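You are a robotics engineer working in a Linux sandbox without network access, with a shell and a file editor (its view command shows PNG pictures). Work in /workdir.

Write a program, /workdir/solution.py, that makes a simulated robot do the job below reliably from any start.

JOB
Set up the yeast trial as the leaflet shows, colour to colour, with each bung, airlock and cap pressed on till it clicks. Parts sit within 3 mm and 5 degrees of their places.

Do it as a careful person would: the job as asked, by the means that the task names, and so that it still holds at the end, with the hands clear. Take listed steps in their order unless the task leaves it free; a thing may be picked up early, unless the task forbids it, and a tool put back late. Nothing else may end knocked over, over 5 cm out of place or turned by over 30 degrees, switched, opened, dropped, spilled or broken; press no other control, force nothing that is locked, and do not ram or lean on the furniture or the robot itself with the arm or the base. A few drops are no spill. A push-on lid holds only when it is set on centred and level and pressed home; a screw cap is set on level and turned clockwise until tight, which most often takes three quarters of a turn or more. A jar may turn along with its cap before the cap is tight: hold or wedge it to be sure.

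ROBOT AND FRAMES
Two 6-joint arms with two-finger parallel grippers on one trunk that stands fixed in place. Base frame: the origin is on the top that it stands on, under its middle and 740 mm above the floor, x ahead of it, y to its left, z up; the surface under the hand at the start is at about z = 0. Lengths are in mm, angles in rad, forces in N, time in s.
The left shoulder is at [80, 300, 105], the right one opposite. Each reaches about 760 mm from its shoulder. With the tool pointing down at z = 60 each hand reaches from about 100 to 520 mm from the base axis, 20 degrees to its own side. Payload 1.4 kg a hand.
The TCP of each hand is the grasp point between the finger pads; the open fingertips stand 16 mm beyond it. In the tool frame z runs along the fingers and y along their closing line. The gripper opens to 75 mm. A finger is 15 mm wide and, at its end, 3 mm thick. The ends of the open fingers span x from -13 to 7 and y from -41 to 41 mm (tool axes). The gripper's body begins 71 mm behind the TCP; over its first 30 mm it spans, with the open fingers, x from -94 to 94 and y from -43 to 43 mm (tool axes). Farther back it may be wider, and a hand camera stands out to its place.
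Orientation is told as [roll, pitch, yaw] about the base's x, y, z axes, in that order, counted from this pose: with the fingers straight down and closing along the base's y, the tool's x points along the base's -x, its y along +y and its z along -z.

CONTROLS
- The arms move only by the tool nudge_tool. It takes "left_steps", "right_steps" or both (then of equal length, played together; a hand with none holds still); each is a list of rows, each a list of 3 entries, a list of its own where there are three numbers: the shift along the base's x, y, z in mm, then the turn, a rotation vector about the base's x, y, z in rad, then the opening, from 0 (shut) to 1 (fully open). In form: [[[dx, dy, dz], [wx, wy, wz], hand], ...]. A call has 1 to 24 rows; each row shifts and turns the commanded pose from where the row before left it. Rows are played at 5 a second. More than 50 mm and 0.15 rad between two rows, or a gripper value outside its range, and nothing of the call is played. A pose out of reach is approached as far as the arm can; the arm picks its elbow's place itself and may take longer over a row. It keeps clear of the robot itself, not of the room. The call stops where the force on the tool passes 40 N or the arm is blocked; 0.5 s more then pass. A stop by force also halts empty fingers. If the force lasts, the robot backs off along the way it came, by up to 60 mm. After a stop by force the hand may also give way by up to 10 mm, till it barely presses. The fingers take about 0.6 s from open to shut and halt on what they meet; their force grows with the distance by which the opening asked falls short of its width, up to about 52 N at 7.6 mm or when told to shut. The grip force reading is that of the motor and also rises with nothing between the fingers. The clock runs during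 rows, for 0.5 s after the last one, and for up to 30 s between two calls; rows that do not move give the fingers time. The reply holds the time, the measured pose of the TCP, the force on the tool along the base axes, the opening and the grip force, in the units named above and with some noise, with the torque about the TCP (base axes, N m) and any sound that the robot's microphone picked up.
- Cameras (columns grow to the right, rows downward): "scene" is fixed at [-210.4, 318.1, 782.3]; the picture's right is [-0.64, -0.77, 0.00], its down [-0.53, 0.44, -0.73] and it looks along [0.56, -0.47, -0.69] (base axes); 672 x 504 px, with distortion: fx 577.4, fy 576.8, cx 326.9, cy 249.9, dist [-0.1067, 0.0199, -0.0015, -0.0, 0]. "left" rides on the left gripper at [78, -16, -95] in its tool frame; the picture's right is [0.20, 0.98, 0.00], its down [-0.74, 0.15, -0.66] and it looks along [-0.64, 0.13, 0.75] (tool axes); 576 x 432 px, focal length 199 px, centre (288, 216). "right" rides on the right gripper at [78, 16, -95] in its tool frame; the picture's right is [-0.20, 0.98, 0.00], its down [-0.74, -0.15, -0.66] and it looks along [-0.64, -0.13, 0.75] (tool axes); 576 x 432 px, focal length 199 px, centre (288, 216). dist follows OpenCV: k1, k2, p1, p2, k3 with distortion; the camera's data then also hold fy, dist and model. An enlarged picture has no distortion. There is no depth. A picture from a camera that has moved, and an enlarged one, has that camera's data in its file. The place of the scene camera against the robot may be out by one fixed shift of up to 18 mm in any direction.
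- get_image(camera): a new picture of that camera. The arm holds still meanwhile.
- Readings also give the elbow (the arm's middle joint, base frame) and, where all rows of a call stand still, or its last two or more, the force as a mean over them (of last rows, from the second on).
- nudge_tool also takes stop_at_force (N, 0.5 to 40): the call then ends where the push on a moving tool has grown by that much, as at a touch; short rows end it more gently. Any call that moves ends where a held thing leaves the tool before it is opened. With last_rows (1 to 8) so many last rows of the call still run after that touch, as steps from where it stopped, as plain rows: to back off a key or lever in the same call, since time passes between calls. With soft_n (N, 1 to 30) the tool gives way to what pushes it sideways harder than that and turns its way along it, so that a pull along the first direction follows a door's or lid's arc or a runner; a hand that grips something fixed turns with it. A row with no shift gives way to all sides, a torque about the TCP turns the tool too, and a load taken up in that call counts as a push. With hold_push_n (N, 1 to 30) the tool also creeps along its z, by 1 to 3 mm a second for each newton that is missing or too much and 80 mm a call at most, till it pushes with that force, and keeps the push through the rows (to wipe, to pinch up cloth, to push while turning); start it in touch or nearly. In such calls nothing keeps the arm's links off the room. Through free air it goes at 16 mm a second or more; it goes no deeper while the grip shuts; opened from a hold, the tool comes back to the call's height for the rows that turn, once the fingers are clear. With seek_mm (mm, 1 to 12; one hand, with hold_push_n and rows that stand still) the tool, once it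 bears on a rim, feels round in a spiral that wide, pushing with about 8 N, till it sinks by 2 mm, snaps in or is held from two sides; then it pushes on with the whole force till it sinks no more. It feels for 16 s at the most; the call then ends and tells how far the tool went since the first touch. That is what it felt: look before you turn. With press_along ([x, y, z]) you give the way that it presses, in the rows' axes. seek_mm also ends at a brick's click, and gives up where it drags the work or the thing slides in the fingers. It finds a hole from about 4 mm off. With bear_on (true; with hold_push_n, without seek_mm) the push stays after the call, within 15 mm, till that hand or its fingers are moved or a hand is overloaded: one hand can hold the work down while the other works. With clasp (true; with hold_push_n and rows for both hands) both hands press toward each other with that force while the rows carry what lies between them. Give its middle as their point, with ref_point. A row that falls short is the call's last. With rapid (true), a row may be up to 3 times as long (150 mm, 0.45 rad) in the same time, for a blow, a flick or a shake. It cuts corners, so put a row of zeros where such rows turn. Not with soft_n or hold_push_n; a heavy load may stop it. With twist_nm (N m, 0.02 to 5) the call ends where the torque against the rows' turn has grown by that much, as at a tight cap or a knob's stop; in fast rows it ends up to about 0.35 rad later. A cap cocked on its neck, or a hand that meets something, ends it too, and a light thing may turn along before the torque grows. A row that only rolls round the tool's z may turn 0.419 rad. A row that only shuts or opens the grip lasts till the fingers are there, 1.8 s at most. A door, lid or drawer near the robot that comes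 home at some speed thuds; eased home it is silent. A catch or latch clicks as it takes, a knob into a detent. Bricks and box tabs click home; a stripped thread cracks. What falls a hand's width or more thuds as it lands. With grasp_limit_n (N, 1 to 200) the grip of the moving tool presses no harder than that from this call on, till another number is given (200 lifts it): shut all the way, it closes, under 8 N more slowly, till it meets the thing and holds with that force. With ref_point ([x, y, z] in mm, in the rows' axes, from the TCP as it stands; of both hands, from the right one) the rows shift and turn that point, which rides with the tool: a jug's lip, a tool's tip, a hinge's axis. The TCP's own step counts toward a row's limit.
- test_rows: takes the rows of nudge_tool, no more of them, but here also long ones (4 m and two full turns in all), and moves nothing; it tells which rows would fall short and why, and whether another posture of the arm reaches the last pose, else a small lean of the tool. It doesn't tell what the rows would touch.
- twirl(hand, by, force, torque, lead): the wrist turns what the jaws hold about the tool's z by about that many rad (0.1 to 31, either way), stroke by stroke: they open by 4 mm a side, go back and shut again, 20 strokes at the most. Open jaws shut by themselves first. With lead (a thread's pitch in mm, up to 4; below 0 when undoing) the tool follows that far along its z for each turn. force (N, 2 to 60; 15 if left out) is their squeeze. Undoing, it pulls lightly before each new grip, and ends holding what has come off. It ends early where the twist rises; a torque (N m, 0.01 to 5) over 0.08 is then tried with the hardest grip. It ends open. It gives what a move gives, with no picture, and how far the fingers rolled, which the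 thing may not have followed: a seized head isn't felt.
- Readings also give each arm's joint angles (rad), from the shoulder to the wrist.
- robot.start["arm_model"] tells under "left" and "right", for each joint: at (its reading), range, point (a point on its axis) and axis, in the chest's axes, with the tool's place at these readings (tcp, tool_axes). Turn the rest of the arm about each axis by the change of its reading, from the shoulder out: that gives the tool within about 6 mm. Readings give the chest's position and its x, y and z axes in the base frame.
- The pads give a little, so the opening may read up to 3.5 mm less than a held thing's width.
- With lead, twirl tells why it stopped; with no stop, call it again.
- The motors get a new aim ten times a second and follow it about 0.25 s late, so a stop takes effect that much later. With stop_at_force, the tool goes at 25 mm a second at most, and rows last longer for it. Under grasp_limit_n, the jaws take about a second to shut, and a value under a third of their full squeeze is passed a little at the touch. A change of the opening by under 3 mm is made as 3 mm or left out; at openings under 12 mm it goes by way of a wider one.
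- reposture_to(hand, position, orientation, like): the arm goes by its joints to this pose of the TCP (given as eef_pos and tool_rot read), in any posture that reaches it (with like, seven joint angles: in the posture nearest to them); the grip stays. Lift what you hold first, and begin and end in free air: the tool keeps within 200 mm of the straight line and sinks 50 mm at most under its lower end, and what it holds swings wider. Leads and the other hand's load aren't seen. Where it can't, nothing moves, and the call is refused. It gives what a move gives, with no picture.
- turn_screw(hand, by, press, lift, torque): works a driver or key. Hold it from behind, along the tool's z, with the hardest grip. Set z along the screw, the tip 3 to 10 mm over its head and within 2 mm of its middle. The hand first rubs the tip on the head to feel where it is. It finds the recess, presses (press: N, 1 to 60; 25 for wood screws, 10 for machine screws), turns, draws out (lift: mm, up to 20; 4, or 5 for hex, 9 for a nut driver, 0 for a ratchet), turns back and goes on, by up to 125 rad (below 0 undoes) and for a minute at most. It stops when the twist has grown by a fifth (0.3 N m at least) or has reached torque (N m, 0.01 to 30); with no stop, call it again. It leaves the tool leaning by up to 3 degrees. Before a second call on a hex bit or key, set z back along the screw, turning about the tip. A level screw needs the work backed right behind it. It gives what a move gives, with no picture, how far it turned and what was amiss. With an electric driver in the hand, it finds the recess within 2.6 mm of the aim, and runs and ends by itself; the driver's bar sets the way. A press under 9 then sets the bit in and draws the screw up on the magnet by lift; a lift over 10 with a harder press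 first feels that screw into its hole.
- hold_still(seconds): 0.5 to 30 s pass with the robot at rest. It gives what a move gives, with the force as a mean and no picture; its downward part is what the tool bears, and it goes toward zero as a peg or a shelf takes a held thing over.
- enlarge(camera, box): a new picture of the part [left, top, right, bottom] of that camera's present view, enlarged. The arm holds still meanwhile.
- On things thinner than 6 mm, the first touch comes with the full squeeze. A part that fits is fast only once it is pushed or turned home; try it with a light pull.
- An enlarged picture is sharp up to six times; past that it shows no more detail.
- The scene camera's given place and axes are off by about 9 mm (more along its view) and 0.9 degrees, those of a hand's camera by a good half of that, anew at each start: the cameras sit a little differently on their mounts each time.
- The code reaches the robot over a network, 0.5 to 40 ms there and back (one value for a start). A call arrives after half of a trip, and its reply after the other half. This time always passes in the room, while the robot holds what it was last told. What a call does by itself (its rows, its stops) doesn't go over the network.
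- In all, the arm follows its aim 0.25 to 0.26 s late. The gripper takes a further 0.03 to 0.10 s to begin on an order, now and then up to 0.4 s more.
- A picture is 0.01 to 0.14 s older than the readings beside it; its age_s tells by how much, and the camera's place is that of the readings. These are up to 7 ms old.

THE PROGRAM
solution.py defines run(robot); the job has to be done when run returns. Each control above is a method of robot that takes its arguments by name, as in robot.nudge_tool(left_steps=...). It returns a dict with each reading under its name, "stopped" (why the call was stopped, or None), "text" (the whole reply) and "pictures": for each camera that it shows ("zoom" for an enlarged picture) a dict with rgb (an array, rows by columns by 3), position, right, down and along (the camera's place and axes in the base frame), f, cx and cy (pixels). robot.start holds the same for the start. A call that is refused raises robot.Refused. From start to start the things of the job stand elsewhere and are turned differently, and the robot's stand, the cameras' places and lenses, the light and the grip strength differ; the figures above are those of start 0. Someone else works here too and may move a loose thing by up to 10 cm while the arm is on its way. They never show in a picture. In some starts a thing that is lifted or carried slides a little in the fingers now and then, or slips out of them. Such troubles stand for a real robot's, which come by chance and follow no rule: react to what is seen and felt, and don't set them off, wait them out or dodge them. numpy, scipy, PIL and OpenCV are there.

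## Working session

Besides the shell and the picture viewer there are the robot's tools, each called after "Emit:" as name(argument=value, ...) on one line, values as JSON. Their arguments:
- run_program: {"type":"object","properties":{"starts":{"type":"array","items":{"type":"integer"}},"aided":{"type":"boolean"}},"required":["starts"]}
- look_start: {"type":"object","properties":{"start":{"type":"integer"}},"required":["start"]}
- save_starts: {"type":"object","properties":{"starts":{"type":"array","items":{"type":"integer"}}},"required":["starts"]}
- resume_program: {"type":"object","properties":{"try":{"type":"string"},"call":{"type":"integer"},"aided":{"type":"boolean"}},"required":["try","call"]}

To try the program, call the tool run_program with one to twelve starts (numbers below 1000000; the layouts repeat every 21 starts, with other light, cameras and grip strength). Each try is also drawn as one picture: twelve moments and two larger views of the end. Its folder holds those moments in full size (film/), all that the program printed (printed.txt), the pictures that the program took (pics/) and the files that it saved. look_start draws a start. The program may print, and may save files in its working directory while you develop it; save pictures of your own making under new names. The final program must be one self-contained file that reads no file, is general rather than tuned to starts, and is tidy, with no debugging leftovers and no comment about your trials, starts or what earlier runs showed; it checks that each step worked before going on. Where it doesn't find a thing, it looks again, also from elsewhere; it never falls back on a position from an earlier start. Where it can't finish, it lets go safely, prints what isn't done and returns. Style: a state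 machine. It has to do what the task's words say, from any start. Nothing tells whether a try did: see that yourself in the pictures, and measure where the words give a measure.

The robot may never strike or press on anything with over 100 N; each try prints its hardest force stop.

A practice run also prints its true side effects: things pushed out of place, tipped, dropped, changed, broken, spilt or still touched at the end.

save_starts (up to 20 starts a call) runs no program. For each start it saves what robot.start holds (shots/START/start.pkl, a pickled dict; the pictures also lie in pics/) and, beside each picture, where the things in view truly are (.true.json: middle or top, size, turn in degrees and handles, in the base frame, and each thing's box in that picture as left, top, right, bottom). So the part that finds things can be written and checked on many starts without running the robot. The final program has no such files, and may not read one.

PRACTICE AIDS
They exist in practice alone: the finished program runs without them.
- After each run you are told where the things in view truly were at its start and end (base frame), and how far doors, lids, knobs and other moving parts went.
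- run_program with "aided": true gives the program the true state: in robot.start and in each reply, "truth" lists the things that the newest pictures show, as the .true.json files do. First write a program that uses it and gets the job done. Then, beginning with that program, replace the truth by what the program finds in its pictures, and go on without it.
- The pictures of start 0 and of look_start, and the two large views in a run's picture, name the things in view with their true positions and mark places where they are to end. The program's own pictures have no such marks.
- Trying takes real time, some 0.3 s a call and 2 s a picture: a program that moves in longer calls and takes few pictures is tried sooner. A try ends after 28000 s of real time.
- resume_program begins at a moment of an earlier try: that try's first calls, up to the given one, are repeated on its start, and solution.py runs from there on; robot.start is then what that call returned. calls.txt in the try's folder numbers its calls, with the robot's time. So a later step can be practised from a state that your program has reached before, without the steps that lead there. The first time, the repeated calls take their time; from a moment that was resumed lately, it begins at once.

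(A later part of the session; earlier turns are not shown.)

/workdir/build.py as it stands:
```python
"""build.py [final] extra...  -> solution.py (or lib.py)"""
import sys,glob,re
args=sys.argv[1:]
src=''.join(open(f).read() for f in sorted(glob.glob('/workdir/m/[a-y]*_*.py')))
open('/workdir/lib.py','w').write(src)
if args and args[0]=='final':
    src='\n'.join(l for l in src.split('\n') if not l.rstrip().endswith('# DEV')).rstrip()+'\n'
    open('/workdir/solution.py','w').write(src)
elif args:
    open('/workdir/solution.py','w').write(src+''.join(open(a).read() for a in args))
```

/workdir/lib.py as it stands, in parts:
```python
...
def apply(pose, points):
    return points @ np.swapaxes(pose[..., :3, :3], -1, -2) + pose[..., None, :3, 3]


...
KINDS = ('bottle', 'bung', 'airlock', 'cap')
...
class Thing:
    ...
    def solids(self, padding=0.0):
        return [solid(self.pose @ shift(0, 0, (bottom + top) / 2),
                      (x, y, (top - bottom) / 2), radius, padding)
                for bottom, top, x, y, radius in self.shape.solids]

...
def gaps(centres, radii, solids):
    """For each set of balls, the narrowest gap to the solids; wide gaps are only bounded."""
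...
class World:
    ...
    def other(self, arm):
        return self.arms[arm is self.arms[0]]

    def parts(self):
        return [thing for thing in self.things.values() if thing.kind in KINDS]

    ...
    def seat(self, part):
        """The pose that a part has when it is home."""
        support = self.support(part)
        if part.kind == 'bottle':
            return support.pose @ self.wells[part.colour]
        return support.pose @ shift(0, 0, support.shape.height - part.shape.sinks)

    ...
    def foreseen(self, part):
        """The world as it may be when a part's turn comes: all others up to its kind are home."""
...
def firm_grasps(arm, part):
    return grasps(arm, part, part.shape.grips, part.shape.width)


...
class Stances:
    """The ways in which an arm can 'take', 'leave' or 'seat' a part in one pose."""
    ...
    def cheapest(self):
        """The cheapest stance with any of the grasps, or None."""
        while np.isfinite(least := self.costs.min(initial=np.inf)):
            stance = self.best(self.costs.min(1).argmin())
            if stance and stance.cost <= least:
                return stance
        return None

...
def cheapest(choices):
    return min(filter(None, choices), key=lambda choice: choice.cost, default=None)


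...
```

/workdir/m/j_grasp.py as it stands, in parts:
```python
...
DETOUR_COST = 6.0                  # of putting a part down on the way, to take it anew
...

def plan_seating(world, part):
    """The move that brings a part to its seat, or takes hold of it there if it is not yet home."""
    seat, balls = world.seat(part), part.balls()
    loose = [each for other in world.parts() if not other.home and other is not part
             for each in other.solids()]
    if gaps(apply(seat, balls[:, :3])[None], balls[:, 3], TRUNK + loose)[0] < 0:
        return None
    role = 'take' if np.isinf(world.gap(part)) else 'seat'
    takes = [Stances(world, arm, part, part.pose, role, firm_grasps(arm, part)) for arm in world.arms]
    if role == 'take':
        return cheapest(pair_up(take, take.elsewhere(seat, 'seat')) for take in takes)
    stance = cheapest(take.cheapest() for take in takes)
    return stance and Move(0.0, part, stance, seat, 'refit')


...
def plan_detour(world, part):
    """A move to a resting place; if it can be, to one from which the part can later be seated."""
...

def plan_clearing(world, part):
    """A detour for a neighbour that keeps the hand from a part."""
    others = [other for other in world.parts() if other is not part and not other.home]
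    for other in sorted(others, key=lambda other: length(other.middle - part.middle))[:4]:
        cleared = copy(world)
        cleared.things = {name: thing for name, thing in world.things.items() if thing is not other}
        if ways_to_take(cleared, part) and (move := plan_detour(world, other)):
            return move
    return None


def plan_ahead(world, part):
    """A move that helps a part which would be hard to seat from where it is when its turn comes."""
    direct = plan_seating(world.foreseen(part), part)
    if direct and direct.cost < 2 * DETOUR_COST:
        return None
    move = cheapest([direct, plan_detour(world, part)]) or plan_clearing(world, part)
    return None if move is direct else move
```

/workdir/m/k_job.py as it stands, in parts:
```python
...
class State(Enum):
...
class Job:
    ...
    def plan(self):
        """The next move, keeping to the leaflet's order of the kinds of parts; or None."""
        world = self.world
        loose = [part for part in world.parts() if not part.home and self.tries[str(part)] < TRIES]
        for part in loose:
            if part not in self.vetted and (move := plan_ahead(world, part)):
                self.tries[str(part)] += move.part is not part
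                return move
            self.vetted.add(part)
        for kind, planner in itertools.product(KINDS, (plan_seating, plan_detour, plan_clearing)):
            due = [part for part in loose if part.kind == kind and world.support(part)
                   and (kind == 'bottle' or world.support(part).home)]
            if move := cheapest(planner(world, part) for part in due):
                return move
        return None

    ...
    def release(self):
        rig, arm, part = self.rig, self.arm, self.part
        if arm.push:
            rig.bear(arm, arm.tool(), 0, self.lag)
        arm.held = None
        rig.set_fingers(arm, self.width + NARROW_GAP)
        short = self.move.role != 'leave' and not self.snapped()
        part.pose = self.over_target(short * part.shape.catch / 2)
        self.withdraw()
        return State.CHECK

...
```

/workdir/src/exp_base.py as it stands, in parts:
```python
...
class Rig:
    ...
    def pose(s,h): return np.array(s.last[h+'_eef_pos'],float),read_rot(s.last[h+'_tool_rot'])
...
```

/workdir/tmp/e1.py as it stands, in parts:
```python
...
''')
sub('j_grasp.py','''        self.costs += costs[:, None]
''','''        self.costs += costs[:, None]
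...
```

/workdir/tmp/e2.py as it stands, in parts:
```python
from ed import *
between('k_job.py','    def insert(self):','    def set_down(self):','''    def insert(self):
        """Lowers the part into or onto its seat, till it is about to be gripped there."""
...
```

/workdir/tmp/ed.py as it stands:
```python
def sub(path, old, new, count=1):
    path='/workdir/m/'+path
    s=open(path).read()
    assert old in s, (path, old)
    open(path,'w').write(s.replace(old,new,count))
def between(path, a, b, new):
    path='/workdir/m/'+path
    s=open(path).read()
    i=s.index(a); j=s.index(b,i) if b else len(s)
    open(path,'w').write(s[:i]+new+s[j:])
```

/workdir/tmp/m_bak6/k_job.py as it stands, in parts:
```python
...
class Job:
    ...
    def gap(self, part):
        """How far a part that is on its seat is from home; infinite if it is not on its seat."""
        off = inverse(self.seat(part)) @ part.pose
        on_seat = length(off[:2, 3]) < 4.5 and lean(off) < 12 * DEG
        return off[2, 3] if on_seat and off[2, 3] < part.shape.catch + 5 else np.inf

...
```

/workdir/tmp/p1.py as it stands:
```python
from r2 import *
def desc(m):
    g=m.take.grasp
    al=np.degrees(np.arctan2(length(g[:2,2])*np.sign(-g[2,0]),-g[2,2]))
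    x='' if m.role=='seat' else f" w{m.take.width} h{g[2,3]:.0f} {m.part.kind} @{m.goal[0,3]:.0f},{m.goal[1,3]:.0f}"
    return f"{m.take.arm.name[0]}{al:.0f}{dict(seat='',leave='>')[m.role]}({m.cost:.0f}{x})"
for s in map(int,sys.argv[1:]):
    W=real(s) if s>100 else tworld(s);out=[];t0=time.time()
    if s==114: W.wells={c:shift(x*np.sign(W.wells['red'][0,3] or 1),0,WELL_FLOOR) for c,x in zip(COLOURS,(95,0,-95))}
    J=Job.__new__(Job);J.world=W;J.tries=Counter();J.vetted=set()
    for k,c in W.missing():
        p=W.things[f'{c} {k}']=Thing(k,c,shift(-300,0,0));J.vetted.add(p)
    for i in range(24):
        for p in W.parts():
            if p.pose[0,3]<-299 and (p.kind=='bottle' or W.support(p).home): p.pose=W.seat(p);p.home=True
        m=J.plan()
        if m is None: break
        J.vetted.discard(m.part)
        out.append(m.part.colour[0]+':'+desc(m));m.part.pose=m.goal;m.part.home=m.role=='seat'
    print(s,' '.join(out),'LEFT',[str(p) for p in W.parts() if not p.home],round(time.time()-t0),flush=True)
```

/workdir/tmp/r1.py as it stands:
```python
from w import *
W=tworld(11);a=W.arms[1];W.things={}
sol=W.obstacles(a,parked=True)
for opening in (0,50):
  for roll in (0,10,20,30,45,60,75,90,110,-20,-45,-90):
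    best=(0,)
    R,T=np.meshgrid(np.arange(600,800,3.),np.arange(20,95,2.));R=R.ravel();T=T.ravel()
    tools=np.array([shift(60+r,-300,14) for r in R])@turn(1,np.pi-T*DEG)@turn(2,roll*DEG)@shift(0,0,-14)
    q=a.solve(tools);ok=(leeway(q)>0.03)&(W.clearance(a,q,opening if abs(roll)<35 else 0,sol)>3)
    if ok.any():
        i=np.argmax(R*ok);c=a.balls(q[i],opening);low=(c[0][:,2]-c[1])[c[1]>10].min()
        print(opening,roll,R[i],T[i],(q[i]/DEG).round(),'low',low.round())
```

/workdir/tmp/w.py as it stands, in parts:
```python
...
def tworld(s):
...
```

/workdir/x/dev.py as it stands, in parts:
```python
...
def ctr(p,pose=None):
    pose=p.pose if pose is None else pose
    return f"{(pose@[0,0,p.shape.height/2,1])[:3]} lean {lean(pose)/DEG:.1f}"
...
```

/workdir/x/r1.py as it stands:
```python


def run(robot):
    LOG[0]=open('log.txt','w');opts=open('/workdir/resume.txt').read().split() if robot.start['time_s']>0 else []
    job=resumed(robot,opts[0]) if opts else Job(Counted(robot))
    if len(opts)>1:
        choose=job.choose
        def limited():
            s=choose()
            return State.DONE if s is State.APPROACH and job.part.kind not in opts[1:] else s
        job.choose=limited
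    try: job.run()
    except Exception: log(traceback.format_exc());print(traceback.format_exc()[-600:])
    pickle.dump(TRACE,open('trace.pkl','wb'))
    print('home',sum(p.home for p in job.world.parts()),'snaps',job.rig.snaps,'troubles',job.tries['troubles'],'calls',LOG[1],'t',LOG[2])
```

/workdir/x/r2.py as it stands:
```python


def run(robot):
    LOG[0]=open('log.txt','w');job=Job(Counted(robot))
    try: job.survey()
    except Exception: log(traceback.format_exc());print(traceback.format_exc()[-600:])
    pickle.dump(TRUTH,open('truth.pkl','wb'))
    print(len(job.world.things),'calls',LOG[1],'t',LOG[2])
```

```bash
cd /workdir && cat tmp/w.py | head -40; tail -2 tmp/o2.txt | head -1 | tail -c 400; cat > tmp/c6.py <<'E'
from r2 import *
W=tworld(18)
for t in W.things.values(): print(t,ctr(t),t.pose[:3,0].round(2))
p=W.things['blue bottle'];L=W.foreseen(p);print(L.seat(p)[:3,3])
for w in (W,L):
  for a in W.arms:
    s=Stances(w,a,p,w.seat(p),'seat',firm_grasps(a,p));k=Stances(w,a,p,p.pose,'take',firm_grasps(a,p))
    print(a.name,np.isfinite(s.costs).sum(),s.costs.min(1).round(1),(c:=s.cheapest()) and c.cost,k.costs.min(1).round(1))
E
./py tmp/c6.py
```

```text
from dv import *
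def tworld(s):
    T=truth(s);st=pickle.load(open(f'shots/{s}/start.pkl','rb'));arms=[Arm(h,st) for h in ('left','right')]
    W=World(arms);W.doubt=0
    for a in arms: a.angles=a.rest.copy()
    for n,t in T.items():
        c=np.array(t['centre']);k=n.split()
        if k[0] in COLOURS:
            h=SHAPES[k[1]].height
            W.things[n]=Thing(k[1],k[0],shift(c)@turn(2,t['yaw']*DEG)@turn(1,-t['tilt']*DEG)@shift(0,0,-h/2))
    t=T['airlock stand'];W.things['wood stand']=Thing('stand','wood',shift(*t['centre'][:2],0)@turn(2,t['yaw']*DEG))
    ry=t['yaw'];sc=np.array(t['centre'][:2]);t=T.get('leaflet',dict(yaw=-90,centre=[670,-200,133]));y=t['yaw']
    W.things['white leaflet']=Thing('leaflet','white',shift(t['centre'])@turn(2,(y+90)*DEG)@shift(-18,0,0)@turn(1,LEAFLET_LEAN-np.pi/2))
    y=ry;c={-90:sc+(-80,290),-45:sc+(-262,148),0:(400,70)}.get(int(y))
    r=W.things['cork rack']=Thing('rack','cork',shift(*c,0)@turn(2,y*DEG))
    W.wells={c:shift(x,0,WELL_FLOOR) for c,x in zip(COLOURS,(-95,0,95))}
    return W
if __name__=='__main__':
    for s in range(20):
        T=truth(s);print(s,len(T),T.get('leaflet',{}).get('yaw'),T.get('leaflet',{}).get('centre'),T.get('airlock stand',{}).get('centre'),sorted({f'{c} {k}' for c in COLOURS for k in KINDS}-set(T)))
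    for s in (0,8,11):
        f=pickle.load(open(f'runs/008_start{s}/found.pkl','rb'))[2]
        print(s,[(t.kind,t.pose[:3,3].round(),np.degrees(np.arctan2(t.pose[1,1 if t.kind=='leaflet' else 0],t.pose[0,1 if t.kind=='leaflet' else 0])).round()) for t in f[:3]])
tle @310,150) b:r50>(8 w35 h123 bottle @430,60) b:l40>(8 w35 h124 bottle @310,30) b:l40>(8 w35 h124 bottle @460,60) b:r50>(8 w35 h123 bottle @310,150) b:r50>(8 w35 h123 bottle @430,60) b:l40>(8 w35 h124 bottle @310,30) LEFT ['red bottle', 'yellow bottle', 'blue bottle', 'red bung', 'red airlock', 'red cap', 'yellow bung', 'yellow airlock', 'yellow cap', 'blue bung', 'blue airlock', 'blue cap'] 20
red bottle [127. -14.  64.] lean 0.0 [ 0.3 -0.9  0. ]
yellow bottle [ 476. -152.   64.] lean 0.0 [-1.   0.1  0. ]
blue bottle [ 143. -203.   64.] lean 0.0 [-0.5  0.9  0. ]
red bung [213.  74.  14.] lean 0.0 [0.2 1.  0. ]
red airlock [ 345. -417.   17.] lean 90.0 [-0. -0.  1.]
red cap [ 156. -597.    8.] lean 0.0 [-1.  -0.1  0. ]
yellow bung [ 226. -192.   14.] lean 0.0 [1.  0.3 0. ]
yellow airlock [ 375. -283.   40.] lean 47.0 [0.7 0.2 0.7]
yellow cap [ 238. -600.    8.] lean 0.0 [-0.1  1.   0. ]
blue bung [594.  -4.  14.] lean 0.0 [-1.   0.1  0. ]
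blue airlock [ 401. -637.   17.] lean 90.0 [ 0. -0.  1.]
wood stand [ 450. -490.   14.] lean 0.0 [ 0. -1.  0.]
white leaflet [ 605. -280.  133.] lean 60.0 [0.5 0.  0.9]
cork rack [ 370. -200.   20.] lean 0.0 [ 0. -1.  0.]
[ 370. -295.    8.]
left 60 [inf inf inf inf inf inf inf inf inf inf inf inf 1.1 0.9 0.9 1.1 8.3 inf] 0.8921108495690973 [1.3 1.4 1.7 2.1 inf inf inf inf inf inf 1.3 0.9 0.9 0.9 0.9 1.4 inf inf]
right 387 [1.2 1.2 1.2 1.3 1.3 1.3 1.6 1.  0.8 0.8 0.8 0.9 0.9 1.  1.2 1.7 inf inf] 0.7841054671036966 [inf inf inf inf inf 3.7 2.  1.6 1.8 2.5 3.7 inf inf inf inf inf inf inf]
left 37 [inf inf inf inf inf inf inf inf inf inf inf inf 1.2 1.3 1.  1.2 8.3 inf] 1.0130655241099928 [1.9 1.4 1.7 2.1 inf inf inf inf inf inf 1.3 0.9 0.8 0.9 0.9 1.4 inf inf]
right 354 [1.2 1.2 1.2 1.3 1.3 1.3 1.6 1.  0.8 0.8 0.8 0.9 0.9 1.1 1.2 1.7 inf inf] 0.7841054671036966 [inf inf inf inf inf 3.7 2.  1.6 1.8 2.5 3.7 inf inf inf inf inf inf inf]
```

```bash
cd /workdir && grep -h "yellow airlock \[" runs/029_start123/log.txt runs/031_start144/log.txt | head -4 | cut -c1-150; grep -h "cork rack" runs/029_start123/log.txt runs/031_start144/log.txt | head; grep -h "  move " runs/031_start144/log.txt | cut -c1-90 | head -8; ls shots/18/pics shots | tr '\n' ' '
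```

```text
[107 262s] yellow airlock [ 382.  -279.1   38.7] lean 44.9 T0:[375.0, -283.0, 40.0] tilt 47 yaw 16.0
[174 456s] yellow airlock [ 382.6 -279.5   38.3] lean 45.7 T0:[375.0, -283.0, 40.0] tilt 47 yaw 16.0
[107 262s] cork rack [ 376.4 -197.8   19.9] lean 0.0 
[174 456s] cork rack [ 376.4 -198.1   20.4] lean 0.0 
[234 594s]    measure cork rack 0.65 False [ 378.1 -198.3   19.9] lean 0.0 d [ 1.7 -0.2 -0.5] 
[236 596s]    measure cork rack 0.69 False [ 378.2 -197.8   20.4] lean 0.0 d [0.1 0.5 0.5] 
[238 599s]    measure cork rack 0.69 False [ 378.2 -198.    20.4] lean 0.0 d [ 0.  -0.2  0. ] 
[240 601s]    measure cork rack 0.65 False [ 378.  -197.6   20.6] lean 0.0 d [-0.1  0.4  0.1] 
[242 604s]    measure cork rack 0.68 False [ 378.1 -197.4   20.9] lean 0.0 d [0.1 0.2 0.3] 
[244 606s]    measure cork rack 0.69 False [ 378.2 -197.7   20.6] lean 0.0 d [ 0.1 -0.3 -0.3] 
[251 614s]    measure cork rack 0.46 False [ 375.8 -197.4   20.3] lean 0.0 d [-2.3  0.3 -0.3] 
[265 633s]    measure cork rack 0.18 False [ 378.1 -196.8   20.4] lean 0.0 d [2.3 0.6 0.1] 
[174 456s]    move yellow airlock right leave 11.65 w 34 h 72.32 tilt 110.0 [  5.3 -19.1  
[194 519s]    move blue bung left leave 10.15 w 38 h 28.43 tilt 50.0 [-25.7  47.6 -19.6  1
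[216 561s]    move yellow bottle right seat 1.53 w 35 h 123.72 tilt 40.0 [19.8 10.6  9.5 3
[251 614s]    move red bottle right seat 1.56 w 35 h 124.56 tilt 30.0 [ 75.2 -14.4  28.7  
[290 666s]    move red bottle right seat 1.57 w 35 h 123.72 tilt 40.0 [ 68.2  32.7 -22.6  
[330 720s]    move red bottle right seat 1.58 w 35 h 123.72 tilt 40.0 [ 70.   31.6 -21.   
[371 776s]    move red bottle right seat 1.57 w 35 h 123.72 tilt 40.0 [ 69.2  32.  -21.8  
[411 829s]    move red bottle right seat 1.57 w 35 h 123.72 tilt 40.0 [ 69.9  31.9 -21.6  
shots: 0 1 10 11 12 13 14 15 16 17 18 19 2 3 4 5 6 7 8 9  shots/18/pics: 000_left.json 000_left.png 000_left.true.json 000_right.json 000_right.png 000_right.true.json 000_scene.json 000_scene.png 000_scene.true.json 
```

Emit:
look_start(start=18)

```text
time_s: 0.0
left_eef_pos: [399.0, 296.0, 131.3]
left_tool_rot: [-0.011, -0.007, 0.007]
left_ft_force: [-0.8, 0.2, -0.8]
left_moment: [0.0, -0.01, -0.01]
left_grip_width: 74.9
left_gripper_force: 0.1
left_joint angles: [0.005, 0.433, 0.0, 1.271, 1.431, 1.56, 0.012]
left_elbow: [191.2, 298.9, 344.9]
right_eef_pos: [399.5, -296.9, 130.7]
right_tool_rot: [0.007, -0.007, -0.007]
right_ft_force: [-0.5, -0.4, 0.0]
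right_moment: [0.0, 0.02, -0.01]
right_grip_width: 74.9
right_gripper_force: 0.0
right_joint angles: [0.005, 0.433, 0.0, 1.271, 1.429, 1.564, 0.012]
right_elbow: [191.1, -298.9, 344.9]
chest position: [-0.0, 0.0, 105.1]
chest axes: [[1.0, 0.0, 0.0], [0.0, 1.0, 0.0], [0.0, 0.0, 1.0]]
pictures: runs/038_start18/pics/000_scene.png, runs/038_start18/pics/000_right.png, runs/038_start18/pics/000_left.png
```

View /workdir/runs/038_start18/pics/000_scene.png

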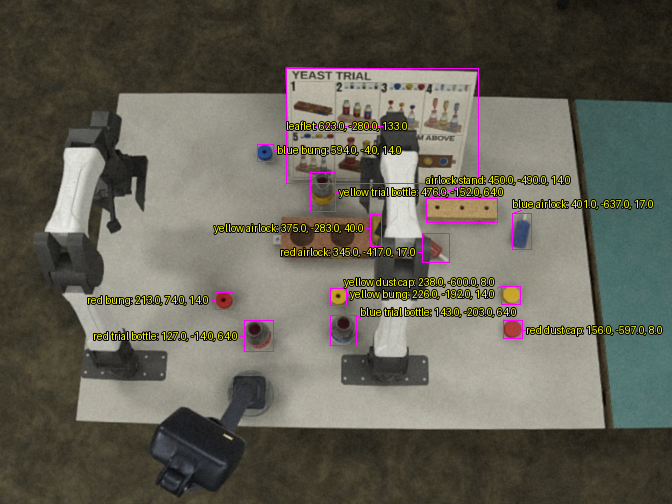

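```bash
cd /workdir && cat > tmp/e.py <<'E'
from ed import *
between('j_grasp.py','def plan_seating','''    role = 'take' if np''','''def in_the_way(world, part):
    """The loose parts that lie where a part is to go."""
    balls = part.balls()
    centres = apply(world.seat(part), balls[:, :3])[None]
    return [other for other in world.parts() if not other.home and other is not part
            and gaps(centres, balls[:, 3], other.solids())[0] < 2]


def plan_seating(world, part):
    """The move that brings a part to its seat, or takes hold of it there if it is not yet home."""
    if in_the_way(world, part):
        return None
    seat = world.seat(part)
''')
sub('j_grasp.py','def plan_clearing','''def plan_vacating(world, part):
    """A detour for a part that lies in another one's seat."""
    return cheapest(plan_detour(world, other) for other in in_the_way(world, part))


def plan_clearing''')
sub('j_grasp.py','''    direct = plan_seating(world.foreseen(part), part)
    if direct and direct.cost < 2 * DETOUR_COST:
''','''    later = world.foreseen(part)
    direct = plan_seating(later, part)
    if in_the_way(later, part) or (direct and direct.cost < 2 * DETOUR_COST):
''')
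sub('k_job.py','''        for kind, planner in itertools.product(KINDS, (plan_seating, plan_detour, plan_clearing)):
''','''        planners = (plan_vacating, plan_seating, plan_detour, plan_clearing)
        for kind, planner in itertools.product(KINDS, planners):
''')
E
PYTHONPATH=tmp python3 tmp/e.py; ./py tmp/p1.py 18 0; cat tmp/fake.py | head -60
```

```text
18 y:r-50>(11 w34 h82 airlock @362,128) y:r40(2) r:r30(2) b:l80(2) y:r10(3) r:r20(3) b:r50(12) y:l90(4) b:r-50(6) r:r-80(8) y:r30(3) r:r30(3) LEFT [] 16
0 r:r-110>(13 w34 h57 airlock @378,38) r:r40(2) y:r30(2) b:r50(2) r:r20(3) b:r20(3) y:l50(5) b:r90(4) r:r90(4) y:r90(4) y:r30(3) r:r30(4) LEFT [] 14
# logic test of the state machine: kinematic robot, stubbed sight, random faults
from w import *
import w,dv,io,contextlib,collections
G=Job.run.__globals__
def run(path,seed,p):
    rng=np.random.default_rng(seed);W=load_world(path);true={k:t.pose.copy() for k,t in W.things.items()};J=Job.__new__(Job);count=collections.Counter()
    class Robot:
        class Refused(Exception): pass
        pose={a.name:a.reading.copy() for a in W.arms};width={a.name:75. for a in W.arms};start={}
        def reply(s,stopped=None,text=''):
            r=dict(stopped=stopped,text=text,time_s=0,pictures={})
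            for h,P in s.pose.items():
                r.update({h+'_eef_pos':P[:3,3],h+'_tool_rot':Rotation.from_matrix((P@inverse(FINGERS_DOWN))[:3,:3]).as_euler('xyz'),h+'_grip_width':s.width[h],h+'_ft_force':[0,0,0],h+'_moment':0,h+'_gripper_force':0})
            return r
        def nudge_tool(s,**k):
            count['calls']+=1;h='left' if 'left_steps' in k else 'right';rows=k[h+'_steps'];arm=W.arms[h=='right'];stop=None;text=''
            assert 1<=len(rows)<=24
            if rng.random()<p/8: rows=rows[:rng.integers(len(rows))];stop='force'
            for d,r,o in rows:
                assert length(np.array(d))<=50 and length(np.array(r))<=.15 and 0<=o<=1,(d,r,o)
                s.pose[h]=moved(s.pose[h],np.r_[d,r])
                if o>0: s.width[h]=o*75
                elif s.width[h]>J.width+4: s.width[h]=J.width-1 if rng.random()>p else 0
            if arm.held and rng.random()<p/6: s.width[h]=0;stop='left the tool'
            if arm.push and rng.random()<.4: text='heard: snap'
            return s.reply(stop,text)
    R=Robot();rig=Rig.__new__(Rig);rig.robot,rig.arms,rig.world,rig.snaps=R,W.arms,W,0
    G['Rig']=lambda r:rig;Job.__init__(J,R)
    for a in W.arms: a.update(R.reply());a.aim=a.reading
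    J.survey=lambda:State.CHOOSE;rig.look=lambda a:None
    def measure(part,*a,**k):
        if part is not J.arm.held and not part.home and part.middle[2]<100: true[str(part)]=part.pose
        return Sighting.SEEN if rng.random()>p else rng.choice([Sighting.ABSENT,Sighting.HIDDEN])
    J.measure=measure
    G['find_parts']=lambda v,c,k,kn,u:[(1,Thing(k[0],c,true[f'{c} {k[0]}']))]*(rng.random()<.5)
    G['LOG']=[None,0,0];G['ctr']=G['tr']=lambda *a:'';G['log']=print;G['traceback']=traceback;G['save_state']=lambda *a:0;G['trace']=lambda *a:0
    buf=io.StringIO();t0=time.time()
    with contextlib.redirect_stdout(buf):
        try: J.run()
        except Exception: print('CRASH',traceback.format_exc())
    L=buf.getvalue();open(f'tmp/fake_{seed}.txt','w').write(L)
    tr_=collections.Counter(' '.join(x for x in l.split() if x not in COLOURS+KINDS+('left','right','TROUBLE','the')) for l in L.split('\n') if l.startswith('TROUBLE'))
    print(path[5:17],p,'home',sum(x.home for x in W.parts()),count['calls'],round(time.time()-t0),dict(tr_),L[L.find('CRASH'):][-500:] if 'CRASH' in L else '',flush=True)
if __name__=='__main__':
    for i,s in enumerate(sys.argv[2:]): run(glob.glob(f'runs/0[23]*_start{s}/state.pkl')[-1],int(s),float(sys.argv[1]))
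```

```bash
cd /workdir && python3 - <<'E'
s=open('tmp/fake.py').read()
s=s.replace("        def nudge_tool(s,**k):","""        def test_rows(s,**k):
            n=len(list(k.values())[0]);assert 1<=n<=24
            return dict(text='every row is in reach' if rng.random()>p/8 else 'right hand would fall short: row '+', '.join(map(str,range(rng.integers(n)+1,n+1)))+' (row 3: x)')
        def nudge_tool(s,**k):""")
open('tmp/fake.py','w').write(s)
E
(./py tmp/fake.py 0.06 157 144 > tmp/o1.txt 2>&1 & sleep 2; ./py tmp/fake.py 0.0 161 155 > tmp/o2.txt 2>&1; wait); cat tmp/o1.txt tmp/o2.txt | cut -c1-600; python3 build.py x/dev.py x/r1.py
```

```text
032_start157 0.06 home 10 577 60 {'arm would fall short': 5, 'fingers missed': 4, 'did not come away': 1, 'hand met something': 1, 'is not where it was': 2} 
031_start144 0.06 home 12 437 51 {'arm would fall short': 1, 'arm was stopped on its way': 1, 'is not between fingers': 1} 
032_start161 0.0 home 12 315 31 {} 
032_start155 0.0 home 12 453 48 {} 
```

```bash
cd /workdir && grep -v "^   \(settle\|line\|in\|push\|twist\|stance\|grip\|check\)" tmp/fake_157.txt | cut -c1-150 | tail -42
```

```text
   move red cap right seat 4.607278639295725 w 41 h 19.835320927114275 tilt 40.000000000000014 [-55.2  11.5  30.6  29.4  33.8 -57.2] [382.1 -99.3]
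APPROACH red cap
GRIP red cap
LIFT red cap
CARRY red cap
BARRED right 11 right hand would fall short: row 5, 6, 7, 8, 9, 10, 11 (row 3: x) [ 25.8  -1.8 -16.3  62.3 -11.9 -11.7]
LINE_UP red cap
INSERT red cap
PRESS red cap
RELEASE red cap
STOP force ['stopped', 'text', 'time_s', 'pictures', 'left_eef_pos', 'left_tool_rot', 'left_grip_width', 'left_ft_force', 'left_moment', 'left_gripper
CHECK red cap
CHOOSE red cap
   move yellow cap right seat 4.7724629123915 w 41 h 19.835320927114275 tilt 40.000000000000014 [ 49.6 -22.2  59.7  58.1 -39.7  89.5] [ 382.5 -194.3]
APPROACH yellow cap
GRIP yellow cap
LIFT yellow cap
CARRY yellow cap
LINE_UP yellow cap
INSERT yellow cap
PRESS yellow cap
RELEASE yellow cap
CHECK yellow cap
CHOOSE yellow cap
   move yellow cap right refit 0.0 w 41 h 18.479495759357448 tilt 50.0 [ 17.2 -19.4  20.3  42.8   0.3  -2.9] [ 382.5 -194.3]
APPROACH yellow cap
GRIP yellow cap
INSERT yellow cap
PRESS yellow cap
RELEASE yellow cap
CHECK yellow cap
CHOOSE yellow cap
   move yellow cap right refit 0.0 w 41 h 18.479495759357448 tilt 50.0 [ 17.2 -19.4  20.3  42.8   0.3  -2.9] [ 382.5 -194.3]
APPROACH yellow cap
GRIP yellow cap
INSERT yellow cap
PRESS yellow cap
RELEASE yellow cap
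CHECK yellow cap
CHOOSE yellow cap
FINISH yellow cap
Not in place: blue airlock, blue cap
```

```bash
cd /workdir && grep -v "^   \(settle\|line\|in\|push\|twist\|stance\|grip\|check\)" tmp/fake_157.txt | cut -c1-170 | grep -A1 "move blue airlock\|TROUBLE\|BARRED" | grep -v "^--\|APPROACH\|RECOVER" | tail -32
```

```text
RELEASE: the right arm would fall short
BARRED right 2 right hand would fall short: row 2 (row 3: x) [ 1.5 -7.  22.1 48.7 -1.  -1.2]
TROUBLE the right arm would fall short
INSERT: the right arm would fall short
BARRED right 3 right hand would fall short: row 2, 3 (row 3: x) [ 20.3  13.4 -13.3  87.6 -18.1  61.1]
TROUBLE the right arm would fall short
RELEASE: the right arm would fall short
BARRED right 14 right hand would fall short: row 3, 4, 5, 6, 7, 8, 9, 10, 11, 12, 13, 14 (row 3: x) [18.2  6.6  0.7 68.6 -6.2 12.9]
TROUBLE the right arm would fall short
TWIST: the right arm would fall short
TROUBLE the fingers missed the blue bung
GRIP: the fingers missed the blue bung
BARRED left 6 right hand would fall short: row 5, 6 (row 3: x) [-10.4  24.2 -12.8  37.7 -30.4 108.1]
   found blue bung  
TROUBLE the fingers missed the red bung
GRIP: the fingers missed the red bung
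BARRED left 1 right hand would fall short: row 1 (row 3: x) [-50.8  36.9 -37.   62.6  -7.4   8.3]
TROUBLE the left arm would fall short
RELEASE: the left arm would fall short
TROUBLE the red bung did not come away
LIFT: the red bung did not come away
TROUBLE the right hand met something
LINE_UP: the right hand met something
TROUBLE the fingers missed the red airlock
GRIP: the fingers missed the red airlock
   move blue airlock right seat 7.528310052798866 w 34 h 75.0 tilt 90.00000000000001 [-10.   49.6 -31.8  64.   -1.7 -85.6] [ 382.8 -289.3]
TROUBLE the blue airlock is not where it was
TROUBLE the red cap is not where it was
TROUBLE the fingers missed the yellow cap
GRIP: the fingers missed the yellow cap
BARRED right 11 right hand would fall short: row 5, 6, 7, 8, 9, 10, 11 (row 3: x) [ 25.8  -1.8 -16.3  62.3 -11.9 -11.7]
LINE_UP red cap
```

```bash
cd /workdir && cat > tmp/e.py <<'E'
from ed import *
sub('k_job.py','''        if arm.push:
            return State.RELEASE
        if not (arm.held''','''        if arm.push or (arm.held and self.move.role != 'leave' and np.isfinite(self.world.gap(part))):
            return State.RELEASE
        if not (arm.held''')
E
PYTHONPATH=tmp python3 tmp/e.py; python3 build.py x/dev.py x/r1.py
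```

```text
(no output)
```

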